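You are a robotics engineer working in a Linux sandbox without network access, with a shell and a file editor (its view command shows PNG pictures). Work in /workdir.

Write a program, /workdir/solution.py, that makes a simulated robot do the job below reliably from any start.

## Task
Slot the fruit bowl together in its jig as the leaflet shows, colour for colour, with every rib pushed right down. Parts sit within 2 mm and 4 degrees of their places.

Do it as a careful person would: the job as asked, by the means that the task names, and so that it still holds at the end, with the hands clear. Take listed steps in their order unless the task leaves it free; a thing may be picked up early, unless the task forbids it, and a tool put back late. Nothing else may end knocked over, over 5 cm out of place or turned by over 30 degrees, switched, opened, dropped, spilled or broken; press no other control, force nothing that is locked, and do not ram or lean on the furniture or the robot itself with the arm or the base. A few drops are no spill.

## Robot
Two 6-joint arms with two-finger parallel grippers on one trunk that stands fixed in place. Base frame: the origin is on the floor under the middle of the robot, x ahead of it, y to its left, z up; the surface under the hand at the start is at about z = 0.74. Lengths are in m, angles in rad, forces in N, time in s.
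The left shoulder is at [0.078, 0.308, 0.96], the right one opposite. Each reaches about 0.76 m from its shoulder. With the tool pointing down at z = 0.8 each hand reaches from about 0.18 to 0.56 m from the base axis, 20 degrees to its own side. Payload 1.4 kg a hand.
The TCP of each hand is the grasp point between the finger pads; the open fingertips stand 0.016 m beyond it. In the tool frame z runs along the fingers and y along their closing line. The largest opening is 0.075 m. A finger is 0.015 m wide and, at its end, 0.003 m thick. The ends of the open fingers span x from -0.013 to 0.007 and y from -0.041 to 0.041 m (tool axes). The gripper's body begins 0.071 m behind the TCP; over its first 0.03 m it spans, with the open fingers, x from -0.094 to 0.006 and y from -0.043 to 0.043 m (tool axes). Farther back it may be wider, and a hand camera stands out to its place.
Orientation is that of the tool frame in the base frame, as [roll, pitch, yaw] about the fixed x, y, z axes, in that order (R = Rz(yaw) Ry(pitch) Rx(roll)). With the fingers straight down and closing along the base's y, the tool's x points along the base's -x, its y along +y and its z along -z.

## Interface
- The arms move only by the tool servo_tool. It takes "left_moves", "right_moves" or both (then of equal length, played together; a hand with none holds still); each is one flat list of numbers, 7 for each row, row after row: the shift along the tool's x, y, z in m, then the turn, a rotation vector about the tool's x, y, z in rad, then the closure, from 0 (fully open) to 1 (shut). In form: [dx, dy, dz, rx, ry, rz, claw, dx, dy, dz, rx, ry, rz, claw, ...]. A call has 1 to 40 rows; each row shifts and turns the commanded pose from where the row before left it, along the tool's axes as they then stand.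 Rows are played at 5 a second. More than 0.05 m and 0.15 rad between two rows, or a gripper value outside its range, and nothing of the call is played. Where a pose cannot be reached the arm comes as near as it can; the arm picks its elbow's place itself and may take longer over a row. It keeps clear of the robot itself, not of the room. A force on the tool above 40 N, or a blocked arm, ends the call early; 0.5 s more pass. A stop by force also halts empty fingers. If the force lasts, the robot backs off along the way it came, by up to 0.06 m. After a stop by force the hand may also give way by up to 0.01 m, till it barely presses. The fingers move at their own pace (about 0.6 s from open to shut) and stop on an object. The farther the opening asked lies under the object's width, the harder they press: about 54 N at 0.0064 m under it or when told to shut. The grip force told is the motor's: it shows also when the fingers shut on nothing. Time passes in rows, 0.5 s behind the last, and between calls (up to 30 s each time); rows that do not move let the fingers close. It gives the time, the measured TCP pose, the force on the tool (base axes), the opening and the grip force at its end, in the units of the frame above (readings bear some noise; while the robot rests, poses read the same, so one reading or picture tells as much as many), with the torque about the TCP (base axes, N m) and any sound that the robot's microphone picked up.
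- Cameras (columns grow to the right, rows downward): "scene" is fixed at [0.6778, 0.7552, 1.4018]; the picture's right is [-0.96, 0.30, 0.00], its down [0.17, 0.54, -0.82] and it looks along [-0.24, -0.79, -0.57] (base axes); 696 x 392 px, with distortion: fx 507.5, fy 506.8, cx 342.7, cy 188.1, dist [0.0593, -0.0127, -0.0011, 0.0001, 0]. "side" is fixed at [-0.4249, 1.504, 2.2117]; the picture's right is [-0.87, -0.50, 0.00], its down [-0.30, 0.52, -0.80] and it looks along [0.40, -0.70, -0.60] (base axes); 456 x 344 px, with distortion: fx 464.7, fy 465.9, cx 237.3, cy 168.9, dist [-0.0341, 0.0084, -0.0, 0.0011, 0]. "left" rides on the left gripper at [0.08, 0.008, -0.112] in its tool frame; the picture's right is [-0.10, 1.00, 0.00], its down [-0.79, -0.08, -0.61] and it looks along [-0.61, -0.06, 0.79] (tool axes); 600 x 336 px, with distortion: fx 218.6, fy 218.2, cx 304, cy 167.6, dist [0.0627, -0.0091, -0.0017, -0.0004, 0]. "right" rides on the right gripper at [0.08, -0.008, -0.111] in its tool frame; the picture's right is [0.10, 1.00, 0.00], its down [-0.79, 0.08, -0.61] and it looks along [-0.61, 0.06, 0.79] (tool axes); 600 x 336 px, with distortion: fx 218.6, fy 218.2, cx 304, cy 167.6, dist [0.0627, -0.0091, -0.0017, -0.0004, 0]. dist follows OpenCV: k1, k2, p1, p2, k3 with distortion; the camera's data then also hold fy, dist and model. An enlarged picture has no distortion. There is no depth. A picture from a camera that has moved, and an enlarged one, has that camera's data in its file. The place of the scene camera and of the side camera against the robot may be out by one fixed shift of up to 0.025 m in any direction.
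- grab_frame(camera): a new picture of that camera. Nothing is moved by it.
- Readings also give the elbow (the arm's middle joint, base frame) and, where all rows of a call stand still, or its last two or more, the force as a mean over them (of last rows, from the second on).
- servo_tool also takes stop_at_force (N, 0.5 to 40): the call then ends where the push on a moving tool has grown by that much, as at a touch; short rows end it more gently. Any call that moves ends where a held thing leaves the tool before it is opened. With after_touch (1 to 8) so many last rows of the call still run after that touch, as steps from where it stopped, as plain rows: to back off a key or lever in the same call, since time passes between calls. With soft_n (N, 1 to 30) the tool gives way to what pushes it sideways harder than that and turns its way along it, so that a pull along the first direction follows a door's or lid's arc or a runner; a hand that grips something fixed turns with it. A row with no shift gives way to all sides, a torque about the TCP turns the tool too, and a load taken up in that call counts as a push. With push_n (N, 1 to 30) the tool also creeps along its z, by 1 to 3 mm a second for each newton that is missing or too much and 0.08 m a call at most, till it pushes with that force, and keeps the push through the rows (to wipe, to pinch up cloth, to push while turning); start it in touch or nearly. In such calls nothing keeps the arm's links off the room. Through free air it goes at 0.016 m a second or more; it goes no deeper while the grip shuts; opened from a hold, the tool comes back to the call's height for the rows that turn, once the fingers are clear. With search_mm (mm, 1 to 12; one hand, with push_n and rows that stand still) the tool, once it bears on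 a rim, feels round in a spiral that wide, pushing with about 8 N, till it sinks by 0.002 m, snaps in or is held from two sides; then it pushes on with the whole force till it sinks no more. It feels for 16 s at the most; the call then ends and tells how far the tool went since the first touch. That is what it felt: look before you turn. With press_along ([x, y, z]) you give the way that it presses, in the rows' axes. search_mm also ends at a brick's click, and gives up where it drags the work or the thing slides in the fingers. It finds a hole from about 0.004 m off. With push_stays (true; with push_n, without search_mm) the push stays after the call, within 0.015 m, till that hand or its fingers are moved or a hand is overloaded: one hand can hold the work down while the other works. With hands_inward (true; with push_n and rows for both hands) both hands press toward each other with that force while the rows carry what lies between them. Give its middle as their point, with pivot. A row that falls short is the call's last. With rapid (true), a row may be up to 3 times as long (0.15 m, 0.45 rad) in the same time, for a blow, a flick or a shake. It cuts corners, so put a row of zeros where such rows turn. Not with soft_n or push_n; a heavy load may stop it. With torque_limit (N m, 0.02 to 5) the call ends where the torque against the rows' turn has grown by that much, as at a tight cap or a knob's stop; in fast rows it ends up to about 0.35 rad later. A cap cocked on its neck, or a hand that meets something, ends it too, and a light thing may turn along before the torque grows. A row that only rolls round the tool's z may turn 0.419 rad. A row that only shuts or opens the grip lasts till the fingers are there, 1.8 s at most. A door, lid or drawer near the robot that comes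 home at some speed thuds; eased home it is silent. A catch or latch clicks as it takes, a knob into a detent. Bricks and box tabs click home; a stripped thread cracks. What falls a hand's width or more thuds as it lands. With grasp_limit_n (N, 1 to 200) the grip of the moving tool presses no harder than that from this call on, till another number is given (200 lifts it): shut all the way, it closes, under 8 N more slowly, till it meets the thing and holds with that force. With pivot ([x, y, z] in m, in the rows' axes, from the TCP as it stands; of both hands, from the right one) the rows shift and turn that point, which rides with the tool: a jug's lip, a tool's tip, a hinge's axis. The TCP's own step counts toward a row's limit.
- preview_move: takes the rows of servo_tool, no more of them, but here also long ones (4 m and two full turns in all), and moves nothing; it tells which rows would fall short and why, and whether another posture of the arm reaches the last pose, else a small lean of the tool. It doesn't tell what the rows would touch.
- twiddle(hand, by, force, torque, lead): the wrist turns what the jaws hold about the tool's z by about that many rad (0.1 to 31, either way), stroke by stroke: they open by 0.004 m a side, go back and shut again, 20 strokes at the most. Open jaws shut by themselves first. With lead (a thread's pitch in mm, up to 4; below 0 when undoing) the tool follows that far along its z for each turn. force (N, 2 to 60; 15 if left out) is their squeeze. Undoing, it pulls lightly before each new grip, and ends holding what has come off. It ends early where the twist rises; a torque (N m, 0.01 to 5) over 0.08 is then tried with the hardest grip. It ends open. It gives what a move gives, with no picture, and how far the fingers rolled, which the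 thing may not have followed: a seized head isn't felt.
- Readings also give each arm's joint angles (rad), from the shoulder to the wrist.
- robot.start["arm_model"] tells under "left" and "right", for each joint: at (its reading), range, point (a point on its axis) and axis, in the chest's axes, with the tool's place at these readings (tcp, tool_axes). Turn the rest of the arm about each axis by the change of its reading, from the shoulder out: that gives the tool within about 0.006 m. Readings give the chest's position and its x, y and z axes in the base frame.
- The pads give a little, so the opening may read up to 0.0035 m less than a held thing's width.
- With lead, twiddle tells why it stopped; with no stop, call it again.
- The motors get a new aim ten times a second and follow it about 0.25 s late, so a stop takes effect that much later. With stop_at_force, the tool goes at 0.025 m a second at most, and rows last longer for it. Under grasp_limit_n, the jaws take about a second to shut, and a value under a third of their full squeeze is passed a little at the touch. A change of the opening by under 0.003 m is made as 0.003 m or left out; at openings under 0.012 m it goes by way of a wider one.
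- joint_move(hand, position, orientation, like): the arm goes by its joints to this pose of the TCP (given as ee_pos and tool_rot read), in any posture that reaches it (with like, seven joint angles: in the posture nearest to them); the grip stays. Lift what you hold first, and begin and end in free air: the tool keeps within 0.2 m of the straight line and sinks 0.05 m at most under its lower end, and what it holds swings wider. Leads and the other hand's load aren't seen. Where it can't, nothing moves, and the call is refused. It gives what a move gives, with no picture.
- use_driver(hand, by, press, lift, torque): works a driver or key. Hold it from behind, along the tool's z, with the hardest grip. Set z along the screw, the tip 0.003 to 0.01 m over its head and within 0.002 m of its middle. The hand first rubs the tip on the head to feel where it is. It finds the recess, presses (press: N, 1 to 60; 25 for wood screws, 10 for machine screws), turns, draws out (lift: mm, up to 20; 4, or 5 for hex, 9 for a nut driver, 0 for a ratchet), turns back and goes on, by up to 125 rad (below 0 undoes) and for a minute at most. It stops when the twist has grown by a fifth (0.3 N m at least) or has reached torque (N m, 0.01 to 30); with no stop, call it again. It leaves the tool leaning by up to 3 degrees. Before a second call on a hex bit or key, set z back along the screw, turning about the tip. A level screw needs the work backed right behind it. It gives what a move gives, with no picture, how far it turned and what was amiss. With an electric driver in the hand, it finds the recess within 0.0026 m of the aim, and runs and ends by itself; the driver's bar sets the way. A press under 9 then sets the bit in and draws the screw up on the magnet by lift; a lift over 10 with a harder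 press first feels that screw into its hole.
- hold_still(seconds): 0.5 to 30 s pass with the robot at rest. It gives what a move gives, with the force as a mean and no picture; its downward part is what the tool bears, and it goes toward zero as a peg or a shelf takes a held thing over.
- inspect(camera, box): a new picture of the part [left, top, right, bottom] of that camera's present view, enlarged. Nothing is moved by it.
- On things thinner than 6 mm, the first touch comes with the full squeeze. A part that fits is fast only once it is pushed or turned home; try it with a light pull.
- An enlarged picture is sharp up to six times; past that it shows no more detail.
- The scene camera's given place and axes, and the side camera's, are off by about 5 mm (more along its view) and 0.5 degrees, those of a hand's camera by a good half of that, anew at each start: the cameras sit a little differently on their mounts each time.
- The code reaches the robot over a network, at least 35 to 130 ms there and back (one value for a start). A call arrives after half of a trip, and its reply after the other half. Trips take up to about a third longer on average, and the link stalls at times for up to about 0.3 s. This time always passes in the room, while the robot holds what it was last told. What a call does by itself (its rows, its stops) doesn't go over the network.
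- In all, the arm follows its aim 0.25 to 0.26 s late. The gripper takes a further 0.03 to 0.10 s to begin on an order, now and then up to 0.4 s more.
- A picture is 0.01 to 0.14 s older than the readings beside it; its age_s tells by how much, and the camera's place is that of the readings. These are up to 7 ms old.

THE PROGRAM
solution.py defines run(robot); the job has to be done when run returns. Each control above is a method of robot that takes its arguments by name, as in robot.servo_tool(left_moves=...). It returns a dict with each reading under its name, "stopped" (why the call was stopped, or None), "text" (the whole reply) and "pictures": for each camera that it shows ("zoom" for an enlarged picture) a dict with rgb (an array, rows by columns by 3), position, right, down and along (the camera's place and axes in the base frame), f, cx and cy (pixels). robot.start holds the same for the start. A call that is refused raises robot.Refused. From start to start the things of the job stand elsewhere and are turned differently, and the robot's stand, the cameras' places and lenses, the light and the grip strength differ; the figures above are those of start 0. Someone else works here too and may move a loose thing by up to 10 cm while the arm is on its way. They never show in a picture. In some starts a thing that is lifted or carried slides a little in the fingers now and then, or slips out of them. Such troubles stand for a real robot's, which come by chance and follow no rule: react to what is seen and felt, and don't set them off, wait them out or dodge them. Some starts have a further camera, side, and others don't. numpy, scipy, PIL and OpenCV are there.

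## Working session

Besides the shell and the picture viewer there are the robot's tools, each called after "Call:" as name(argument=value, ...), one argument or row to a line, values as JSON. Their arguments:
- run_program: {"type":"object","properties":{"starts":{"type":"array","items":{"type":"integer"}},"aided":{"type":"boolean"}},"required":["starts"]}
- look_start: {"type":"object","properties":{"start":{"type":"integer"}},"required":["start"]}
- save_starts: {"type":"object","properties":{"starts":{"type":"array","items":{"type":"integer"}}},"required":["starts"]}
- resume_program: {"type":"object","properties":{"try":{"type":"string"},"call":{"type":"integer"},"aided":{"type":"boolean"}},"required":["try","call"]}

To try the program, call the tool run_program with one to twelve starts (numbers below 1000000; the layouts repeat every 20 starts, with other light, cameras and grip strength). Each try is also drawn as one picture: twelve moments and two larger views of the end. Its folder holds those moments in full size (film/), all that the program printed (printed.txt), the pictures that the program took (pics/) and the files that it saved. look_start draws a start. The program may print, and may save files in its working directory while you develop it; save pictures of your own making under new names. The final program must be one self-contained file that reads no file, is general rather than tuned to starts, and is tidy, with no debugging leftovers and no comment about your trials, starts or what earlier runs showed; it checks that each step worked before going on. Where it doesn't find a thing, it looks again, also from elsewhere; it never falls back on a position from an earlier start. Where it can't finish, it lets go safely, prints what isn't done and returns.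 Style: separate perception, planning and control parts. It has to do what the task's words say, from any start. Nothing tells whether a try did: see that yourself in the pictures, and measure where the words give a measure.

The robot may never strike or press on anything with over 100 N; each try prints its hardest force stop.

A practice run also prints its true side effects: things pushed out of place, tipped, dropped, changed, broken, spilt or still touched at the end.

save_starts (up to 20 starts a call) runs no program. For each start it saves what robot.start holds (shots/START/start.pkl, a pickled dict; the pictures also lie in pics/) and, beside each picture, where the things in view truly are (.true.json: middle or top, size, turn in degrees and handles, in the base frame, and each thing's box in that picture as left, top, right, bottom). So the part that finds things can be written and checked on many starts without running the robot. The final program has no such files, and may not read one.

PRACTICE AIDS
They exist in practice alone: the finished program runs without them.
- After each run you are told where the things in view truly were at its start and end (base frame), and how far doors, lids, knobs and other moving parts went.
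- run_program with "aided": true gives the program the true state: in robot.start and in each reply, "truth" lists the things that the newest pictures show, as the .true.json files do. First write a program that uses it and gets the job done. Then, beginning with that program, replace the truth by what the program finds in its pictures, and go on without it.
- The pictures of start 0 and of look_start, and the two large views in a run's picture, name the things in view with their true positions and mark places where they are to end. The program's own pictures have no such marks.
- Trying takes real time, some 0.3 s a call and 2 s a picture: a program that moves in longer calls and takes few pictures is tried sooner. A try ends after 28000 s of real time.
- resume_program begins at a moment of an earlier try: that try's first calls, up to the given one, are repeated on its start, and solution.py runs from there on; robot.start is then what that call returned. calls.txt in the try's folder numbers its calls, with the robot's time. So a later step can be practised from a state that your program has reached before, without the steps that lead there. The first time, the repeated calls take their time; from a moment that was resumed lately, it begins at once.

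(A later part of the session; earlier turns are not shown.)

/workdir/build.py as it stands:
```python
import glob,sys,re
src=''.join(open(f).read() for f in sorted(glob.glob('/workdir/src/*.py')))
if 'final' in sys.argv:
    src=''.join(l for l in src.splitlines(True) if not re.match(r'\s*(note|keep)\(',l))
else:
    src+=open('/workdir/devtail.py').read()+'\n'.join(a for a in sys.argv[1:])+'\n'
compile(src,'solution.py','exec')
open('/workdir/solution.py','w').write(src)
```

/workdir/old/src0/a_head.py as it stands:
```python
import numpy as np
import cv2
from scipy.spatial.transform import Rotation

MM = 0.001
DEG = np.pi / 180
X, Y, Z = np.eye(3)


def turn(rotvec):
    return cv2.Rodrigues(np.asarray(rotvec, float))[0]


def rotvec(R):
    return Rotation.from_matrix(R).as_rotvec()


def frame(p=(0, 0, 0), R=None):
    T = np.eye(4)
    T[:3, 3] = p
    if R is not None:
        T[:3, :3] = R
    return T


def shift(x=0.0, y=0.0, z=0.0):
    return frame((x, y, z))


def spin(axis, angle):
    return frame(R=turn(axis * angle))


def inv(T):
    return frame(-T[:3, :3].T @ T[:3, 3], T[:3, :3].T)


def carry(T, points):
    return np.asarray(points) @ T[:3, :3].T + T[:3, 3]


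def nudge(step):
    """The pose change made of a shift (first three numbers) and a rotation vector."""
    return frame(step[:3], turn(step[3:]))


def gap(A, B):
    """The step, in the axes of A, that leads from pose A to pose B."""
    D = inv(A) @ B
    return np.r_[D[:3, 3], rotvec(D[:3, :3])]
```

View /workdir/runs/010_start0/film.png

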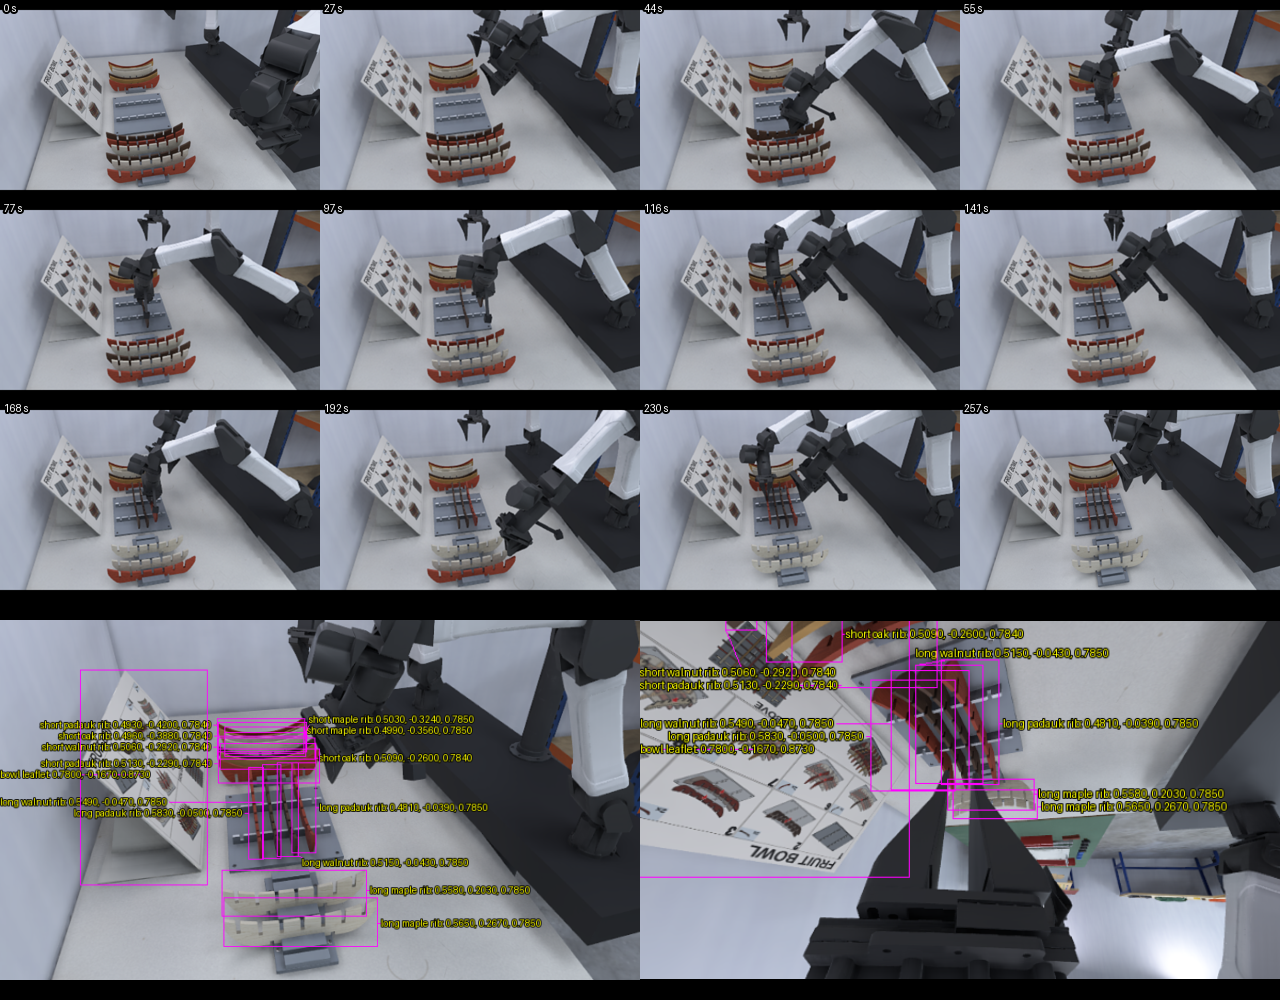

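```bash
cd /workdir && ls && wc -l src/*.py devtail.py dv.py build.py && cat src/a_head.py src/b_kit.py
```

```text
G.json
build.py
calib.py
dev_model.py
devlib.py
devtail.py
dv.py
geo.py
kin.py
lib0.py
m1.png
m2.png
montage.py
old
pics
reach.py
rect.py
runs
shots
solution.py
src
start0
  118 src/a_head.py
  138 src/b_kit.py
  253 src/c_fit.py
   59 src/d_search.py
  145 src/e_chain.py
  178 src/f_plan.py
  136 src/g_control.py
  201 src/h_job.py
   40 devtail.py
   26 dv.py
    8 build.py
 1302 total
"""Slots the fruit bowl together in its jig.

The file has five parts: geometry, the things of the job, perception, planning and control.
Poses are 4 x 4 matrices in the robot's base frame. A rib's own x runs along it, z points up
and its origin is the middle of its lower edge.
"""
import functools
import itertools

import cv2
import numpy as np
from scipy.spatial.transform import Rotation

# ======================================================================================
# Geometry
# ======================================================================================

MM = 0.001
DEG = np.pi / 180
X, Y, Z = np.eye(3)


def turn(rotvec):
    return cv2.Rodrigues(np.asarray(rotvec, float))[0]


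def rotvec(R):
    return Rotation.from_matrix(R).as_rotvec()


def frame(p=(0, 0, 0), R=None):
    T = np.eye(4)
    T[:3, 3] = p
    if R is not None:
        T[:3, :3] = R
    return T


def shift(x=0.0, y=0.0, z=0.0):
    return frame((x, y, z))


def spin(axis, angle):
    return frame(R=turn(axis * angle))


inv = np.linalg.inv


def carry(T, points):
    return np.asarray(points) @ np.swapaxes(T[..., :3, :3], -1, -2) + (T[:3, 3] if T.ndim == 2 else T[:, None, :3, 3])


def nudge(step):
    """The pose change made of a shift (first three numbers) and a rotation vector."""
    return frame(step[:3], turn(step[3:]))


def gap(A, B):
    """The step, in the axes of A, that leads from pose A to pose B."""
    D = inv(A) @ B
    return np.concatenate([D[..., :3, 3], rotvec(D[..., :3, :3])], axis=-1)


def line(A, B, mm=20, degrees=5):
    """Poses on the straight way from A to B, B included, no farther apart than this."""
    step = gap(A, B)
    count = int(max(np.linalg.norm(step[:3]) / (mm * MM), np.linalg.norm(step[3:]) / (degrees * DEG))) + 1
    return [A @ nudge(step * (k + 1) / count) for k in range(count)]


def sigma(mm, degrees):
    return np.r_[np.broadcast_to(mm, 3) * MM, np.broadcast_to(degrees, 3) * DEG]


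class Solid:
    """A flat outline in x and z (counter-clockwise), drawn out along y, with points sampled on its edges."""

    def __init__(self, outline, thickness, colour=np.zeros((2, 3)), place=np.eye(4), spacing=2.5 * MM):
        n = len(outline)
        this, after = np.arange(n), (np.arange(n) + 1) % n
        front = np.c_[outline[:, 0], np.full(n, -thickness / 2), outline[:, 1]]
        self.corners = carry(place, np.r_[front, front + thickness * Y])
        run = front[after] - front
        rim = np.cross(Y, run / np.linalg.norm(run, axis=1)[:, None])
        self.normals = np.r_[rim, [-Y, Y]] @ place[:3, :3].T
        self.faces = list(np.c_[this, after, after + n, this + n]) + [this, this + n]
        self.anchor = np.array([face[0] for face in self.faces])
        self.colour = np.asarray(colour, float)
        edges = [(i + side * n, after[i] + side * n, i, n + side) for i in this for side in (0, 1)]
        edges += [(after[i], after[i] + n, i, after[i]) for i in this if rim[i] @ rim[after[i]] < 0.9]
        rows, parts = [], []
        for edge in edges:
            count = int(np.linalg.norm(self.corners[edge[1]] - self.corners[edge[0]]) / spacing + 0.4)
            rows += [edge] * count
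            parts += [(k + 0.5) / count for k in range(count)]
        rows = np.array(rows)
        start, end = self.corners[rows[:, 0]], self.corners[rows[:, 1]]
        self.points = start + (end - start) * np.array(parts)[:, None]
        self.tangents = (end - start) / np.linalg.norm(end - start, axis=1)[:, None]
        self.beside = rows[:, 2:]

    def distance(self, points):
        """How near these points come to the solid, which must be convex (below 0: inside)."""
        levels = (self.normals * self.corners[self.anchor]).sum(1)
        return (points @ self.normals.T - levels).max(1).min(initial=1.0)


class Body:
    """Something rigid with a pose. In pictures, bodies that are not `modelled` only hide others."""

    def __init__(self, solids=(), pose=np.eye(4), modelled=True):
        self.solids, self.pose, self.modelled = list(solids), pose.copy(), modelled

    def points(self, pose=None):
        return carry(self.pose if pose is None else pose, np.concatenate([solid.points for solid in self.solids]))


# ======================================================================================
# The things of the job (lengths in this part are in mm unless multiplied by MM)
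# ======================================================================================

TABLE_HEIGHT = 0.741
PLATE = 8
THICKNESS, SLOT, CHAMFER, PITCH = 6, 6.55, 1.55, 34
COMB_PLACES, COMB_HEIGHT, COMB_FLOOR = (-51, 51), 20, 8.2
RACK_PITCH, RACK_SLOT = 32, 8.4

# The leaflet, step by step: which ribs, and how far from the bowl's middle they stand.
LEAFLET = [("long", "walnut", 17), ("long", "padauk", 51), ("long", "maple", 85),
           ("short", "walnut", 0), ("short", "padauk", 34), ("short", "oak", 68), ("short", "maple", 102)]

# The look of upright and of level faces.
TABLE_COLOUR = (195, 195, 200)
COLOURS = {"walnut": [(55, 40, 32), (85, 65, 58)], "padauk": [(135, 52, 40), (160, 72, 60)],
           "oak": [(140, 105, 58), (180, 145, 95)], "maple": [(160, 153, 143), (205, 202, 195)],
           "plate": [(88, 96, 110), (132, 142, 160)], "comb": [(98, 106, 120), (195, 200, 215)]}


def slotted(height, start, end, slots, inward):
    """An edge that follows height(x) from start to end, with chamfered slots given as (x, floor)."""
    points = []
    for middle, floor in list(slots) + [(end + SLOT / 2 + CHAMFER, None)]:
        stop = middle - SLOT / 2 - CHAMFER
        points += [(x, height(x)) for x in np.linspace(start, stop, 2 + int((stop - start) / 5))]
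        if floor is not None:
            left, right = middle - SLOT / 2, middle + SLOT / 2
            points += [(left, height(left) + inward * CHAMFER), (left, floor),
                       (right, floor), (right, height(right) + inward * CHAMFER)]
            start = right + CHAMFER
    return points


def outline(lower, upper, half_length, end_height):
    """Joins a lower and an upper edge; the upper corners are chamfered."""
    corner = end_height - CHAMFER
    return np.array(lower + [(half_length, corner)] + upper[::-1] + [(-half_length, corner)]) * MM


def rectangle(left, right, low, high):
    return np.array([(left, low), (right, low), (right, high), (left, high)]) * MM


class Pattern:
    """One kind of rib: an upright slice of the bowl, `offset` from its middle."""

    def __init__(self, kind, wood, offset):
        self.name, self.kind, self.offset = f"{kind} {wood} rib", kind, offset
        self.along, self.across = (140, 124) if kind == "long" else (124, 140)
        self.half_length = end = self.along * (1 - (offset / self.across) ** 3) ** (1 / 3)
        self.crossings = PITCH * (np.arange(-3, 4) if kind == "long" else np.arange(-2.5, 3))
        laps = [(x, (self.top(x) + self.bottom(x)) / 2) for x in self.crossings]
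        above, below = (laps, [(x, COMB_FLOOR) for x in COMB_PLACES]) if kind == "long" else ([], laps)
        edge = outline(slotted(self.bottom, -end, end, below, 1),
                       slotted(self.top, CHAMFER - end, end - CHAMFER, above, -1), end, self.top(end))
        self.solid = Solid(edge, THICKNESS * MM, COLOURS[wood])
        lower = [(x, self.bottom(x)) for x in end * np.array([-1, -0.9, -0.75, -0.55, 0.55, 0.75, 0.9, 1])]
        self.hull = Solid(np.array(lower + [(end, self.top(end)), (-end, self.top(end))]) * MM, THICKNESS * MM)

    def radius(self, x):
        return ((abs(x) / self.along) ** 3 + (self.offset / self.across) ** 3) ** (1 / 3)

    def top(self, x):
        return 30 + 42 * self.radius(x) ** 2.2

    def bottom(self, x):
        return 50.4 * (max(0, self.radius(x) - 0.75) / 0.25) ** 2.14

    def seats(self):
        """Where ribs of this kind belong, in the jig's frame."""
        offsets = sorted({-self.offset * MM, self.offset * MM})
        return [shift(x=d) @ spin(Z, -90 * DEG) if self.kind == "long" else shift(y=d) for d in offsets]

    def entry_heights(self):
        """How high over its seat (m) the rib can first touch, and where it has to be in line both ways."""
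        if self.kind == "long":
            return COMB_HEIGHT * MM, (COMB_HEIGHT - COMB_FLOOR) * MM
        height = max(self.top(x) - self.bottom(x) for x in self.crossings)
        return height * MM, height / 2 * MM


PATTERNS = [Pattern(*step) for step in LEAFLET]


class Rib(Body):
    def __init__(self, pattern, pose):
        super().__init__([pattern.solid], pose)
        self.pattern = pattern


def jig_solids():
    """The plate, whose top is the frame's z = 0, and the two combs, which run along x."""
    slots = [(x, COMB_FLOOR) for x in PITCH * np.arange(-2.5, 3)]
    comb = outline([(-104, 0), (104, 0)], slotted(lambda x: COMB_HEIGHT, CHAMFER - 104, 104 - CHAMFER, slots, -1),
                   104, COMB_HEIGHT)
    return [Solid(rectangle(-115, 115, -PLATE, 0), 260 * MM, COLOURS["plate"])] + [
        Solid(comb, THICKNESS * MM, COLOURS["comb"], shift(y=y * MM)) for y in COMB_PLACES]


def rack_slots(count):
    return [shift(y=(k - (count - 1) / 2) * RACK_PITCH * MM) for k in range(count)]


def rack_solids(count):
    """A base, whose top is the frame's z = 0, and blocks with a slot along x between each two."""
    middles = [slot[1, 3] / MM for slot in rack_slots(count)]
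    end = middles[-1] + RACK_SLOT / 2 + 18
    walls = [-end] + [y + side * RACK_SLOT / 2 for y in middles for side in (-1, 1)] + [end]
    return [Solid(rectangle(-50, 50, -PLATE, 0), 2 * end * MM, COLOURS["plate"])] + [
        Solid(rectangle(-36, 36, 0, 11.8), (b - a) * MM, COLOURS["plate"], shift(y=(a + b) / 2 * MM))
        for a, b in zip(walls[::2], walls[1::2])]


WIDEST = 75
FINGERTIP = 16


class Gripper:
    """Convex pieces that enclose the gripper in the tool frame, with the fingers this far apart."""

    FINGER = [([(-15, 7), (6.5, 7), (6.5, 16), (-6, 16)], 4.5), ([(-27, -5), (6.5, -5), (6.5, 7), (-15, 7)], 6.5),
              ([(-42, -20), (6.5, -20), (6.5, -5), (-27, -5)], 12), ([(-57, -35), (6.5, -35), (6.5, -20), (-42, -20)], 18),
              ([(-94, -62), (6.5, -62), (6.5, -35), (-57, -35), (-94, -47)], 23)]
    HOUSING = [(rectangle(-94, 6, -90, -62), 86), (rectangle(-76, -12, -205, -90), 64),
               (rectangle(-12, 80, -130, -114), 24), (rectangle(74, 102, -136, -108), 40)]

    def __init__(self, opening):
        self.fingers = [Solid(np.array(shape) * MM, thick * MM, place=shift(y=side * (opening + thick) / 2 * MM),
                              spacing=6 * MM) for shape, thick in self.FINGER for side in (-1, 1)]
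        self.housing = [Solid(shape, width * MM, spacing=6 * MM) for shape, width in self.HOUSING]
        self.solids = self.fingers + self.housing


gripper = functools.cache(Gripper)
```

```bash
cd /workdir && cat src/c_fit.py src/d_search.py
```

```text
# ======================================================================================
# Perception: fitting the model's edges to pictures
# ======================================================================================

def camera_pose(picture):
    axes = np.transpose([picture["right"], picture["down"], picture["along"]])
    return frame(picture["position"], Rotation.from_matrix(axes).as_matrix())


class View:
    """A picture without distortion, taken by the camera `eye` (a Body)."""

    def __init__(self, picture, eye, zoom=1.0):
        self.eye = eye
        self.focal = np.array([picture["f"], picture.get("fy", picture["f"])])
        self.centre = np.array([picture["cx"], picture["cy"]])
        rgb = np.ascontiguousarray(picture["rgb"])
        if picture.get("dist") is not None:
            K = np.array([[self.focal[0], 0, self.centre[0]], [0, self.focal[1], self.centre[1]], [0, 0, 1]])
            maps = cv2.initUndistortRectifyMap(K, np.asarray(picture["dist"], float), None, K,
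                                               rgb.shape[1::-1], cv2.CV_32FC1)
            rgb = cv2.remap(rgb, *maps, cv2.INTER_CUBIC)
            self.valid = ((maps[0] > 1) & (maps[0] < rgb.shape[1] - 2) & (maps[1] > 1) & (maps[1] < rgb.shape[0] - 2))
        else:
            self.valid = np.ones(rgb.shape[:2], bool)
        self.rgb = cv2.GaussianBlur(rgb.astype(np.float32), (0, 0), 0.6)
        self.size = np.array(rgb.shape[1::-1])
        self.zoom = zoom

    def pixels(self, points):
        return points[..., :2] / points[..., 2:] * self.focal + self.centre

    def sample(self, pixels, image=None):
        pixels = pixels.astype(np.float32)
        return cv2.remap(self.rgb if image is None else image, pixels[..., 0], pixels[..., 1],
                         cv2.INTER_LINEAR, borderMode=cv2.BORDER_REPLICATE)


NEAR = 8 * MM


def in_front(polygon):
    """The part of a polygon (camera axes) that lies before the lens."""
    if polygon[:, 2].min() >= NEAR:
        return polygon
    kept = []
    for a, b in zip(polygon, np.roll(polygon, -1, axis=0)):
        if a[2] >= NEAR:
            kept.append(a)
        if (a[2] >= NEAR) != (b[2] >= NEAR):
            kept.append(a + (b - a) * (NEAR - a[2]) / (b[2] - a[2]))
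    return np.array(kept)


class Sketch:
    """What a view would show of these bodies: the nearest face at each pixel, and each face's colour."""

    def __init__(self, view, bodies):
        self.view = view
        width, height = view.size
        self.face = np.zeros((height, width), np.int32)
        self.depth = np.full((height, width), np.inf, np.float32)
        self.drawn = []
        colours, known = [[TABLE_COLOUR]], [[True]]
        count = 1
        for body in bodies:
            for solid in body.solids:
                if self.draw(solid, inv(view.eye.pose) @ body.pose, count):
                    self.drawn.append((body, solid, count))
                    up = np.clip(solid.normals @ body.pose[2, :3], -0.3, 1)[:, None]
                    colours.append(solid.colour[0] + (solid.colour[1] - solid.colour[0]) * up)
                    known.append([body.modelled] * len(up))
                    count += len(up)
        self.colours, self.known = np.concatenate(colours), np.concatenate(known)

    def draw(self, solid, T, first):
        view = self.view
        corners = carry(T, solid.corners)
        if corners[:, 2].max() < NEAR:
            return False
        normals = solid.normals @ T[:3, :3].T
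        offsets = (normals * corners[solid.anchor]).sum(1)
        shown = [k for k in np.flatnonzero(offsets < -1e-6) if corners[solid.faces[k], 2].max() > NEAR]
        shown.sort(key=lambda k: 1 if k >= len(offsets) - 2 else -np.linalg.norm(corners[solid.faces[k]].sum(0)))
        polygons = [view.pixels(in_front(corners[solid.faces[k]])) for k in shown]
        if not polygons:
            return False
        every = np.concatenate(polygons)
        low = np.clip(np.floor(every.min(0)), 0, view.size).astype(int)
        high = np.clip(np.ceil(every.max(0)) + 1, 0, view.size).astype(int)
        if (high <= low).any():
            return False
        patch = np.full((high - low)[::-1], -1, np.int32)
        for k, polygon in zip(shown, polygons):
            cv2.fillPoly(patch, [np.round((polygon - low) * 8).astype(np.int32)], int(k), shift=3)
        v, u = np.nonzero(patch >= 0)
        k = patch[v, u]
        u, v = u + low[0], v + low[1]
        slope = (normals[k, 0] * (u - view.centre[0]) / view.focal[0]
                 + normals[k, 1] * (v - view.centre[1]) / view.focal[1] + normals[k, 2])
        depth = np.clip(offsets[k] / np.minimum(slope, -1e-6), corners[:, 2].min(), corners[:, 2].max())
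        nearer = depth < self.depth[v, u]
        u, v = u[nearer], v[nearer]
        self.depth[v, u], self.face[v, u] = depth[nearer], first + k[nearer]
        return True

    def edges(self):
        """For each drawn solid, the edge points in sight, with their normals and expected colour steps."""
        view = self.view
        for body, solid, first in self.drawn:
            if not body.modelled:
                continue
            T = inv(view.eye.pose) @ body.pose
            points = carry(T, solid.points)
            index = np.flatnonzero(points[:, 2] > 3 * NEAR)
            pixels = view.pixels(points[index])
            inside = ((pixels > 4) & (pixels < view.size - 5)).all(1)
            index, pixels = index[inside], pixels[inside]
            along = view.pixels(points[index] + MM * solid.tangents[index] @ T[:3, :3].T) - pixels
            scale = np.linalg.norm(along, axis=1) + 1e-9
            normals = along[:, ::-1] * (1, -1) / scale[:, None]
            spots = np.round(pixels + normals * np.array([-1.6, 1.6])[:, None, None]).astype(int)
            sides = self.face[spots[..., 1], spots[..., 0]]
            steps = self.colours[sides[1]] - self.colours[sides[0]]
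            own = (sides[:, :, None] == first + solid.beside[index]).any(axis=(0, 2))
            good = (own & self.known[sides].all(0) & view.valid[spots[..., 1], spots[..., 0]].all(0)
                    & (np.linalg.norm(steps, axis=1) > 14))
            if good.any():
                yield body, solid, index[good], pixels[good], normals[good], steps[good], scale[good]


class Marks:
    """The model's edge points in one view, and how much the picture looks like them across each edge."""

    def __init__(self, view, bodies, reach):
        self.view = view
        found = list(Sketch(view, bodies).edges())
        self.bodies = [f[0] for f in found for _ in f[2]]
        if not found:
            return
        self.local = np.concatenate([f[1].points[f[2]] for f in found])
        self.pixels, self.normals, self.steps, scale = (np.concatenate([f[k] for f in found]) for k in (3, 4, 5, 6))
        self.offsets = np.arange(-reach, reach + 1)
        across = np.arange(-reach - 1, reach + 2)[None, :, None] * self.normals[:, None]
        sideways = (self.normals[:, ::-1] * (1, -1) * np.clip(0.6 * scale, 0.5, 2.5)[:, None])[:, None]
        profile = sum(view.sample(self.pixels[:, None] + across + k * sideways) for k in (-1, 0, 1)) / 3
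        slope = profile[:, 2:] - profile[:, :-2]
        contrast = np.linalg.norm(self.steps, axis=1)
        response = np.einsum("ijk,ik->ij", slope, self.steps / contrast[:, None])
        before, here, after = response[:, :-2], response[:, 1:-1], response[:, 2:]
        peak = (here > before) & (here >= after) & (here > 5)
        self.places = self.offsets[1:-1] + np.where(peak, 0.5 * (after - before) / (2 * here - before - after + 1e-6), 0)
        self.strength = peak * np.minimum(1, here / (6 + 0.15 * contrast[:, None])) ** 2
        self.weight = np.minimum(1, scale * 1.2) * np.minimum(1, contrast / 50)
        self.grain = 0.25 * scale

    def members(self, body):
        return np.array([b is body for b in self.bodies], bool)

    def slopes(self, free):
        """How far each point moves across its edge (pixels) for a step of each free body."""
        view = self.view
        J = np.zeros((len(self.local), 6 * len(free)))
        for body in set(self.bodies):
            rows = self.members(body)
            T = inv(view.eye.pose) @ body.pose
            points = carry(T, self.local[rows])
            flat = self.normals[rows] * view.focal / points[:, 2:]
            pull = np.c_[flat, -(flat * points[:, :2]).sum(1) / points[:, 2]]
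            if view.eye in free:
                k = 6 * free.index(view.eye)
                J[rows, k:k + 6] = -np.c_[pull, np.cross(points, pull)]
            if body in free:
                k = 6 * free.index(body)
                pull = pull @ T[:3, :3]
                J[rows, k:k + 6] = np.c_[pull, np.cross(self.local[rows], pull)]
        return J

    def match(self, moved, spread):
        """The likeliest picture edge for each point once it has moved so far, and how good that is."""
        spread = np.hypot(spread, self.grain)[:, None]
        score = self.strength * np.exp(-0.5 * ((self.places - moved[:, None]) / spread) ** 2)
        best = score.argmax(1)
        rows = np.arange(len(best))
        return self.places[rows, best], score[rows, best]


class Belief:
    """What is known beforehand of a body's pose, alone or against another body (sigma: 3 in m, 3 in rad)."""

    def __init__(self, body, sigma, base=None, at=np.eye(4)):
        self.body, self.base, self.sigma, self.at = body, base, np.asarray(sigma, float), at
        self.expected = (body.pose if base is None else inv(base.pose) @ body.pose) @ at

    def error(self, body_step=np.zeros(6), base_step=np.zeros(6)):
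        pose = self.body.pose @ nudge(body_step) @ self.at
        if self.base is not None:
            pose = inv(self.base.pose @ nudge(base_step)) @ pose
        return gap(self.expected, pose) / self.sigma

    def linearised(self, free):
        error = self.error()
        J = np.zeros((6, 6 * len(free)))
        for k, step in enumerate(np.eye(6) * 1e-5):
            if self.body in free:
                J[:, 6 * free.index(self.body) + k] = (self.error(body_step=step) - error) / 1e-5
            if self.base in free:
                J[:, 6 * free.index(self.base) + k] = (self.error(base_step=step) - error) / 1e-5
        return error, J


class Fit:
    """Moves the bodies named in the beliefs till the model's edges lie on those of the pictures."""

    def __init__(self, views, bodies, beliefs, reaches=(8, 4, 3), follow=lambda: None):
        self.free = free = list(dict.fromkeys(belief.body for belief in beliefs))
        for reach in reaches:
            follow()
            self.marks = [m for m in (Marks(view, bodies, round(reach * view.zoom ** 0.6)) for view in views) if m.bodies]
            slopes = [m.slopes(free) for m in self.marks]
            error, prior = (np.concatenate(part) for part in zip(*(b.linearised(free) for b in beliefs)))
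            step = np.zeros(6 * len(free))
            for share in np.geomspace(0.6, 0.15, 8):
                H, g = prior.T @ prior, -prior.T @ error
                for m, J in zip(self.marks, slopes):
                    spread = max(0.7, share * m.offsets[-1])
                    place, score = m.match(J @ step, spread)
                    weighted = J.T * (m.weight * score / (1 + spread + m.grain) ** 2)
                    H, g = H + weighted @ J, g + weighted @ place
                step = np.linalg.solve(H, g)
            for k, body in enumerate(free):
                body.pose = body.pose @ nudge(step[6 * k:6 * k + 6])
        follow()
        self.covariance = np.linalg.inv(H)
        self.scores = [m.match(J @ step, 1.0)[1] for m, J in zip(self.marks, slopes)]

    def support(self, *bodies, eye=None):
        """The share of these bodies' edges that the pictures (or those of one eye) bear out."""
        seen, total = 0.0, 10.0
        for m, score in zip(self.marks, self.scores):
            if eye in (None, m.view.eye):
                rows = np.any([m.members(body) for body in bodies], axis=0)
                seen, total = seen + m.weight[rows] @ score[rows], total + m.weight[rows].sum()
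        return seen / total

    def covariance_of(self, body):
        k = 6 * self.free.index(body)
        return self.covariance[k:k + 6, k:k + 6]

    def doubt(self, body):
        return np.sqrt(np.diag(self.covariance_of(body)))


def search(view, bodies, movers, motions, reach=4):
    """How well the picture suits the movers' edges after each of these motions (about 0 to 1)."""
    marks = Marks(view, bodies, 1)
    rows = np.flatnonzero([body in movers for body in marks.bodies])
    if len(rows) < 20:
        return np.zeros(len(motions))
    rows = rows[np.linspace(0, len(rows) - 1, min(len(rows), 150)).astype(int)]
    points = np.array([carry(marks.bodies[k].pose, marks.local[k]) for k in rows])
    steps = marks.steps[rows]
    steps = steps / (0.4 * (steps ** 2).sum(1, keepdims=True))
    across = reach * marks.normals[rows]
    picture = cv2.GaussianBlur(view.rgb, (0, 0), reach / 2)
    scores = []
    for part in np.array_split(inv(view.eye.pose) @ motions, len(motions) // 4000 + 1):
        seen = carry(part, points)
        seen[..., 2] = np.maximum(seen[..., 2], NEAR)
        pixels = view.pixels(seen)
        change = view.sample(pixels + across, picture) - view.sample(pixels - across, picture)
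        inside = ((pixels > 0) & (pixels < view.size)).all(-1)
        scores.append((np.clip(np.einsum("ijk,jk->ij", change, steps), -0.5, 1) * inside).mean(1))
    return np.concatenate(scores)


def best_apart(poses, scores, count, mm, degrees):
    """The best scored poses, each differing by this much from all better ones."""
    order = np.argsort(-scores)[:2000]
    poses, kept = poses[order], []
    while len(poses) and len(kept) < count:
        kept.append(poses[0])
        poses = poses[(np.abs(gap(poses[0], poses)) > sigma(mm, degrees)).any(1)]
    return kept


def places_on_table(views, parts, lying=np.eye(4), half_turns=1, count=6):
    """The likeliest poses on the table of a thing made of these bodies, whose poses are given in its frame."""
    offsets = [part.pose for part in parts]
    shifts = np.array([shift(x, y) for x in np.arange(-0.25, 0.26, 0.01) for y in np.arange(-0.55, 0.56, 0.01)])
    poses, scores = [], []
    for yaw in np.arange(-90, 180 * half_turns - 90, 5) * DEG:
        middle = shift(0.52, 0, TABLE_HEIGHT) @ spin(Z, yaw) @ lying
        bodies = [Body(part.solids, middle @ offset) for part, offset in zip(parts, offsets)]
        poses.append(shifts @ middle)
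        scores.append(sum(search(view, bodies, bodies, shifts) for view in views))
    return best_apart(np.concatenate(poses), np.concatenate(scores), count, 25, 15)


def find_jig(view):
    """The jig as one picture shows it, its x pointing away from the robot; None if it isn't seen."""
    told, found = view.eye.pose, []
    for pose in places_on_table([view], [Body(jig_solids())], shift(z=PLATE * MM)):
        jig, view.eye.pose = Body(jig_solids(), pose), told
        fit = Fit([view], [jig], [Belief(jig, sigma((20, 20, 0.1), (0.01, 0.01, 5))), Belief(view.eye, sigma(12, 0.6))],
                  (12, 8, 5, 3))
        found.append((fit.support(jig), jig, view.eye.pose))
    support, jig, view.eye.pose = max(found, key=lambda entry: entry[0])
    note("jig", np.round(sorted(entry[0] for entry in found), 2))
    return jig if support > 0.5 else None
```

```bash
cd /workdir && cat src/e_chain.py src/f_plan.py
```

```text
# ======================================================================================
# Perception: where the hands truly are
# ======================================================================================

class Chain:
    """An arm's six joints as the robot tells them. The methods also take whole arrays of postures."""

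    STRAIGHTEST_ELBOW = 0.45

    def __init__(self, start, side):
        model = start["arm_model"][side]
        chest = frame(start["chest position"], np.transpose(start["chest axes"]))
        self.used = [k for k, axis in enumerate(model["axis"]) if np.any(axis)]
        self.rest = np.array(model["at"])[self.used]
        self.low, self.high = np.array(model["range"])[self.used].T + np.array([[0.02], [-0.02]])
        self.low[2] = self.STRAIGHTEST_ELBOW
        axes = np.array(model["axis"])[self.used] @ chest[:3, :3].T
        self.axes = axes / np.linalg.norm(axes, axis=1)[:, None]
        self.points = carry(chest, np.array(model["point"])[self.used])
        self.twists = np.zeros((6, 4, 4))
        self.twists[:, :3, :3] = np.cross(np.eye(3), self.axes[:, None])
        self.twists[:, :3, 3] = np.cross(self.points, self.axes)
        self.tool = chest @ frame(model["tcp"], Rotation.from_matrix(np.transpose(model["tool_axes"])).as_matrix())

    def links(self, q):
        """The tool's pose, and each joint's axis and a point on it."""
        angles = (q - self.rest)[..., None, None]
        moves = np.eye(4) + np.sin(angles) * self.twists + (1 - np.cos(angles)) * (self.twists @ self.twists)
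        for k in range(1, 6):
            moves[..., k, :, :] = moves[..., k - 1, :, :] @ moves[..., k, :, :]
        axes = (moves[..., :3, :3] @ self.axes[:, :, None])[..., 0]
        points = (moves[..., :3, :3] @ self.points[:, :, None])[..., 0] + moves[..., :3, 3]
        return moves[..., 5, :, :] @ self.tool, axes, points

    def forward(self, q):
        return self.links(q)[0]

    def jacobian(self, q, attached=np.eye(4)):
        """The pose of a frame on the tool, and its step (in its own axes) for a turn of each joint."""
        T, axes, points = self.links(q)
        T = T @ attached
        R = T[..., :3, :3]
        return T, np.swapaxes(np.concatenate([np.cross(axes, T[..., None, :3, 3] - points) @ R, axes @ R], -1), -1, -2)

    def solve(self, target, q):
        """The postures nearest to these tool poses, found from q on, and how far (m) each falls short."""
        scale = np.r_[1, 1, 1, 0.3, 0.3, 0.3]
        q = np.broadcast_to(q, target.shape[:-2] + (6,))
        for _ in range(40):
            T, J = self.jacobian(q)
            error, J = gap(T, target) * scale, J * scale[:, None]
            Jt = np.swapaxes(J, -1, -2)
            pull = (Jt @ error[..., None])[..., 0]
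            free = ~(((q <= self.low) & (pull < 0)) | ((q >= self.high) & (pull > 0)))
            H = Jt @ J * free[..., None] * free[..., None, :] + 5e-5 * np.eye(6)
            step = np.linalg.solve(H, (pull * free)[..., None])[..., 0]
            size = np.abs(step).max(-1, keepdims=True)
            q = np.clip(q + step * np.minimum(1, 0.4 / (size + 1e-12)), self.low, self.high)
            if size.max() < 1e-5:
                break
        return q, np.linalg.norm(error, axis=-1)

    def posture(self, tool, q):
        """The posture close to q that has exactly this tool pose."""
        for _ in range(3):
            T, J = self.jacobian(q)
            q = q + np.linalg.solve(J.T @ J + 1e-5 * np.eye(6), J.T @ gap(T, tool))
        return q

    def load(self, q):
        """Roughly the torque (N m) that the arm's weight puts on each joint."""
        T, axes, points = self.links(q)
        centres = [points[..., 1:3, :].mean(-2), points[..., 2:4, :].mean(-2), points[..., 4, :],
                   (T @ (-0.044, 0, -0.12, 1))[..., :3]]
        return sum(weight * (np.cross(centre[..., None, :] - points, -Z) * axes).sum(-1) * (np.arange(6) <= last)
                   for centre, weight, last in zip(centres, (13.7, 9.8, 4.9, 8.8), (1, 2, 4, 5)))


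class Calibration:
    """Learns from the hand camera's fixes how an arm's true pose differs from its motor readings.

    A Kalman filter estimates the joints' offsets, their give under load, the camera's mount, the
    arm's place against the table and a slack in each joint that holds only near the present posture.
    """

    OFFSET, GIVE, SLACK, MOUNT, STAND = (slice(6 * k, 6 * k + 6) for k in range(5))
    SLACK_SIZE = 0.002
    BACKLASH = np.array([2.7, 0, 0, 0, 0.6, 1.0]) * 1e-3

    def __init__(self, chain, mount, q):
        self.chain, self.told_mount, self.q = chain, mount, q
        self.play = np.zeros(6)
        self.state = np.zeros(30)
        self.state[self.OFFSET] = (0, -0.007, -0.015, 0, 0, 0)
        self.state[self.GIVE] = (0, 0.001, 0.003, 0.006, 0.02, 0)
        self.covariance = np.diag(np.r_[0.012, 0.01, 0.012, 0.03, 0.03, 0.04, 1e-4, 5e-4, 0.002, 0.005, 0.02, 1e-3,
                                        np.full(6, self.SLACK_SIZE), sigma(2.5, 0.2), sigma((15, 15, 2), (0.2, 0.3, 0.7))] ** 2)

    def moved(self, q):
        """Follows the motors to the posture q."""
        self.play = np.clip(self.play - (q - self.q), -self.BACKLASH, self.BACKLASH)
        kept = np.ones(30)
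        kept[self.SLACK] = np.exp(-np.abs(q - self.q).max() / 0.3)
        self.state *= kept
        self.covariance = self.covariance * np.outer(kept, kept) + np.diag((1 - kept ** 2) * self.SLACK_SIZE ** 2)
        self.q = q

    def error(self, q, state):
        return state[self.OFFSET] + state[self.GIVE] * self.chain.load(q) + state[self.SLACK] + self.play

    def mount(self):
        return self.told_mount @ nudge(self.state[self.MOUNT])

    def tool(self, q=None, state=None):
        q, state = self.q if q is None else q, self.state if state is None else state
        return nudge(state[self.STAND]) @ self.chain.forward(q + self.error(q, state))

    def eye(self, state=None):
        state = self.state if state is None else state
        return self.tool(state=state) @ self.told_mount @ nudge(state[self.MOUNT])

    def posture(self, tool, near=None):
        """The motor angles that bring the tool truly to these poses, and how far each falls short."""
        q, miss = self.chain.solve(inv(nudge(self.state[self.STAND])) @ tool, self.q if near is None else near)
        return q - self.error(q, self.state), miss

    def sensitivity(self):
        eye = self.eye()
        return gap(eye, np.array([self.eye(self.state + step) for step in np.eye(30) * 1e-5])).T / 1e-5

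    def doubt(self):
        H = self.sensitivity()
        return np.sqrt(np.diag(H @ self.covariance @ H.T))

    def learn(self, eye, covariance):
        self.covariance[self.SLACK, self.SLACK] += np.eye(6) * 0.0015 ** 2
        before = self.state.copy()
        for _ in range(3):
            H = self.sensitivity()
            noise = 4 * covariance + np.diag(sigma(0.15, 0.03) ** 2)
            gain = self.covariance @ H.T @ inv(H @ self.covariance @ H.T + noise)
            self.state = before + gain @ (gap(self.eye(), eye) + H @ (self.state - before))
        self.covariance = self.covariance - gain @ H @ self.covariance


# ======================================================================================
# Planning
# ======================================================================================

FLIP = spin(Z, np.pi)
PICK_OPENING, RELEASE_OPENING, HANDOVER_OPENING = 20, 14, 30


def tool_pose(position, heading, tilt):
    """The fingers point down, swung by `tilt` toward `heading`; the camera is behind them."""
    return frame(position, turn(Z * heading) @ turn(-Y * tilt) @ np.diag([-1.0, 1.0, -1.0]))


def raised(pose, height):
    return shift(z=height) @ pose


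def room(solids, pose, points):
    """The least distance (m) between convex solids at this pose and the points or the plates' level."""
    corners = np.concatenate([solid.corners for solid in solids])
    local = carry(inv(pose), points)
    local = local[((local > corners.min(0) - 30 * MM) & (local < corners.max(0) + 30 * MM)).all(1)]
    floor = carry(pose, corners)[:, 2].min() - TABLE_HEIGHT - PLATE * MM
    return min([30 * MM, floor] + [solid.distance(local) for solid in solids])


def cloud(bodies):
    return np.concatenate([body.points() for body in bodies])


def strain(arm, tools):
    """How awkward these tool poses are for an arm: 0 if easy, infinite if out of reach."""
    q, miss = arm.calibration.posture(tools, arm.chain.rest)
    margin = np.minimum(q - arm.chain.low, arm.chain.high - q)
    cost = (np.maximum(0, 0.25 - margin) ** 2).sum(-1) / 0.15 ** 2 + np.maximum(0, 1.05 - q[..., 2]) ** 2 / 0.2 ** 2
    return np.where(miss < 0.5 * MM, cost, np.inf)


def crowding(distance):
    return np.inf if distance < 1.5 * MM else (max(0, 10 - distance / MM) / 3.5) ** 2


def leanings(seat):
    """The seat, and the slight leans that its slots allow, each with a cost."""
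    pivot = shift(z=COMB_FLOOR * MM)
    return [(seat @ pivot @ spin(X, lean * DEG) @ inv(pivot), 0.4 * lean ** 2) for lean in (0, -2, 2)]


class Holds:
    """The ways to pinch a rib from above, as tool poses in its frame, with the hand heading along its x."""

    def __init__(self, pattern):
        tools, costs, fronts, offsets = [], [], [], []
        corners = np.concatenate([solid.corners for solid in gripper(HANDOVER_OPENING).solids])
        for tilt, x, bite in itertools.product(range(0, 61, 5), np.arange(-110.5, 52, 8.5), (10, 14, 20)):
            tip = tool_pose((x * MM, 0, (pattern.top(x) - bite) * MM), 0, tilt * DEG)
            tool = tip @ shift(z=-FINGERTIP * MM)
            space = room(gripper(HANDOVER_OPENING).housing, raised(tool, 1), raised_points(pattern, 1))
            on_slot = pattern.kind == "long" and np.abs(pattern.crossings - x).min() < 6 and bite < 20
            if abs(x) < pattern.half_length - 20 and space > 4 * MM and not on_slot:
                tools.append(tool)
                costs.append(crowding(space) + ((20 - bite) / 8) ** 2 + ((tilt - 25) / 22) ** 2)
                fronts.append(carry(tool, corners)[:, 0].max())
                offsets.append(x)
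        self.tools, self.costs, self.fronts, self.offsets = map(np.array, (tools, costs, fronts, offsets))

    def rate(self, arm, places, opening, points, short_by=0.0):
        """For each hold, its cost at the best of these (rib pose, cost) places, and that place."""
        table = np.array([strain(arm, pose @ self.tools) + cost for pose, cost in places])
        choice, costs = table.argmin(0), table.min(0)
        poses = np.array([places[k][0] for k in choice])
        for k in np.flatnonzero(costs < costs.min() + 8):
            costs[k] += crowding(room(gripper(opening).solids, raised(poses[k] @ self.tools[k], short_by), points)) - 100
        return costs + 100 + self.costs, poses


def raised_points(pattern, height):
    return pattern.solid.points + Z * height


holds_of = functools.cache(Holds)


class Route:
    """How a rib gets to its seat: who picks it up and how, and who sets it in, after a handover if need be."""

    HANDOVER_COST = 3.0

    def __init__(self, arms, rib, seat, points):
        holds = holds_of(rib.pattern)
        sources = [(rib.pose, 0), (rib.pose @ FLIP, 0)]
        self.cost = np.inf
        picks = {arm: holds.rate(arm, sources, PICK_OPENING, points) for arm in arms}
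        off_centre = (holds.offsets / 45) ** 2
        for placer in arms:
            setting, seats = holds.rate(placer, leanings(seat) + leanings(seat @ FLIP), RELEASE_OPENING, points,
                                        0 if rib.pattern.kind == "long" else 9 * MM)
            for picker in arms:
                picking, places = picks[picker]
                table = picking[:, None] + (setting + off_centre)[None, :]
                if picker is placer:
                    table = np.where(np.eye(len(table), dtype=bool), table, np.inf)
                else:
                    apart = -(holds.fronts[:, None] + holds.fronts[None, :]) / MM
                    table = np.where(apart > 20, table + self.HANDOVER_COST + (np.maximum(0, 45 - apart) / 15) ** 2
                                     + (holds.offsets[:, None] / 120) ** 2, np.inf)
                first, second = np.unravel_index(table.argmin(), table.shape)
                if table[first, second] < self.cost:
                    self.cost, self.picker, self.placer = table[first, second], picker, placer
                    self.source, self.pick_hold = places[first], holds.tools[first]
                    self.seat, self.place_hold = seats[second], holds.tools[second]


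def meeting_place(giver, giver_hold, taker, taker_hold, seat, jig):
    """A pose in free air where the rib (in the taker's sense of direction) suits both hands."""
    places, costs = [], []
    for x, y, yaw in itertools.product((-130, -100, -70, -40), range(-80, 81, 20), range(-30, 31, 10)):
        middle = carry(jig.pose, np.array([x, y, 100]) * MM)
        places.append(frame(middle, turn(Z * yaw * DEG) @ seat[:3, :3]))
        costs.append((yaw / 30) ** 2 + (y / 100) ** 2 + ((x + 70) / 80) ** 2)
    places = np.array(places)
    for arm, hold in ((giver, FLIP @ giver_hold), (taker, taker_hold)):
        costs = costs + strain(arm, places @ hold) + strain(arm, raised(places @ hold, 40 * MM))
    return places[costs.argmin()] if np.isfinite(costs.min()) else None


def gaze(arm, target, heading, elevation, distance):
    """The tool pose whose camera sees the target from so far off, in the half of its picture free of fingers."""
    tool = tool_pose((0, 0, 0), heading, 70 * DEG - elevation)
    sight = turn(Z * heading) @ (np.cos(elevation), 0, -np.sin(elevation))
    tool[:3, 3] = target - distance * sight - (tool @ arm.calibration.told_mount)[:3, 3]
    return tool


def vantage(arm, target, heading, points, elevation=38, distance=330):
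    """An easy pose, clear of the points, from which the arm's camera sees the target about as wished."""
    tools, costs = [], []
    for aside, up, back in itertools.product(range(-40, 41, 10), (-6, 0, 8, 16), (0, 40, 80)):
        tools.append(gaze(arm, target, heading + aside * DEG, (elevation + up) * DEG, (distance + back) * MM))
        costs.append((aside / 20) ** 2 + (up / 10) ** 2 + (back / 50) ** 2)
    costs = costs + strain(arm, np.array(tools))
    for k in np.argsort(costs)[:np.isfinite(costs).sum()]:
        if room(gripper(WIDEST).solids, tools[k], points) >= 30 * MM:
            return tools[k]
    return None


def way_between(arm, start, goal, points):
    """Tool poses that lead up, across and down to the goal, as low as leaves room for the hand and its load."""
    best = None
    for height in min(start[2, 3], goal[2, 3]) + np.arange(0, 200, 20) * MM:
        first, last = (raised(pose, max(0, height - pose[2, 3])) for pose in (start, goal))
        across = line(first, last, 12, 3)
        space = min(arm.room(pose, points) for pose in [first] + across)
        short = arm.calibration.posture(np.array(across))[1].max()
        score = min(space - short, 18 * MM)
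        if best is None or score > best[0]:
            best = score, line(start, first, 12) + across + line(last, goal, 12)
        if score >= 18 * MM:
            break
    note("way", arm.side, round(best[0] / MM, 1), round(height, 3))
    return best[1] if best[0] > 4 * MM else None


def correction(jacobian, error, tolerance):
    """The joint turns that best remove an error, leaving alone joints whose friction would do more harm than good."""
    J, error = jacobian / tolerance[:, None], error / tolerance
    harm = (J ** 2).sum(0) * (np.array([1.6, 4, 3, 2, 2, 2]) * 1e-3) ** 2
    best = np.inf, None
    for chosen in map(np.array, itertools.product((0, 1), repeat=6)):
        K = J * chosen
        turns = np.linalg.solve(K.T @ K + np.eye(6) / 0.2 ** 2, K.T @ error)
        cost = ((error - K @ turns) ** 2).sum() + harm @ chosen
        if cost < best[0] and chosen.any():
            best = cost, turns
    return best[1]
```

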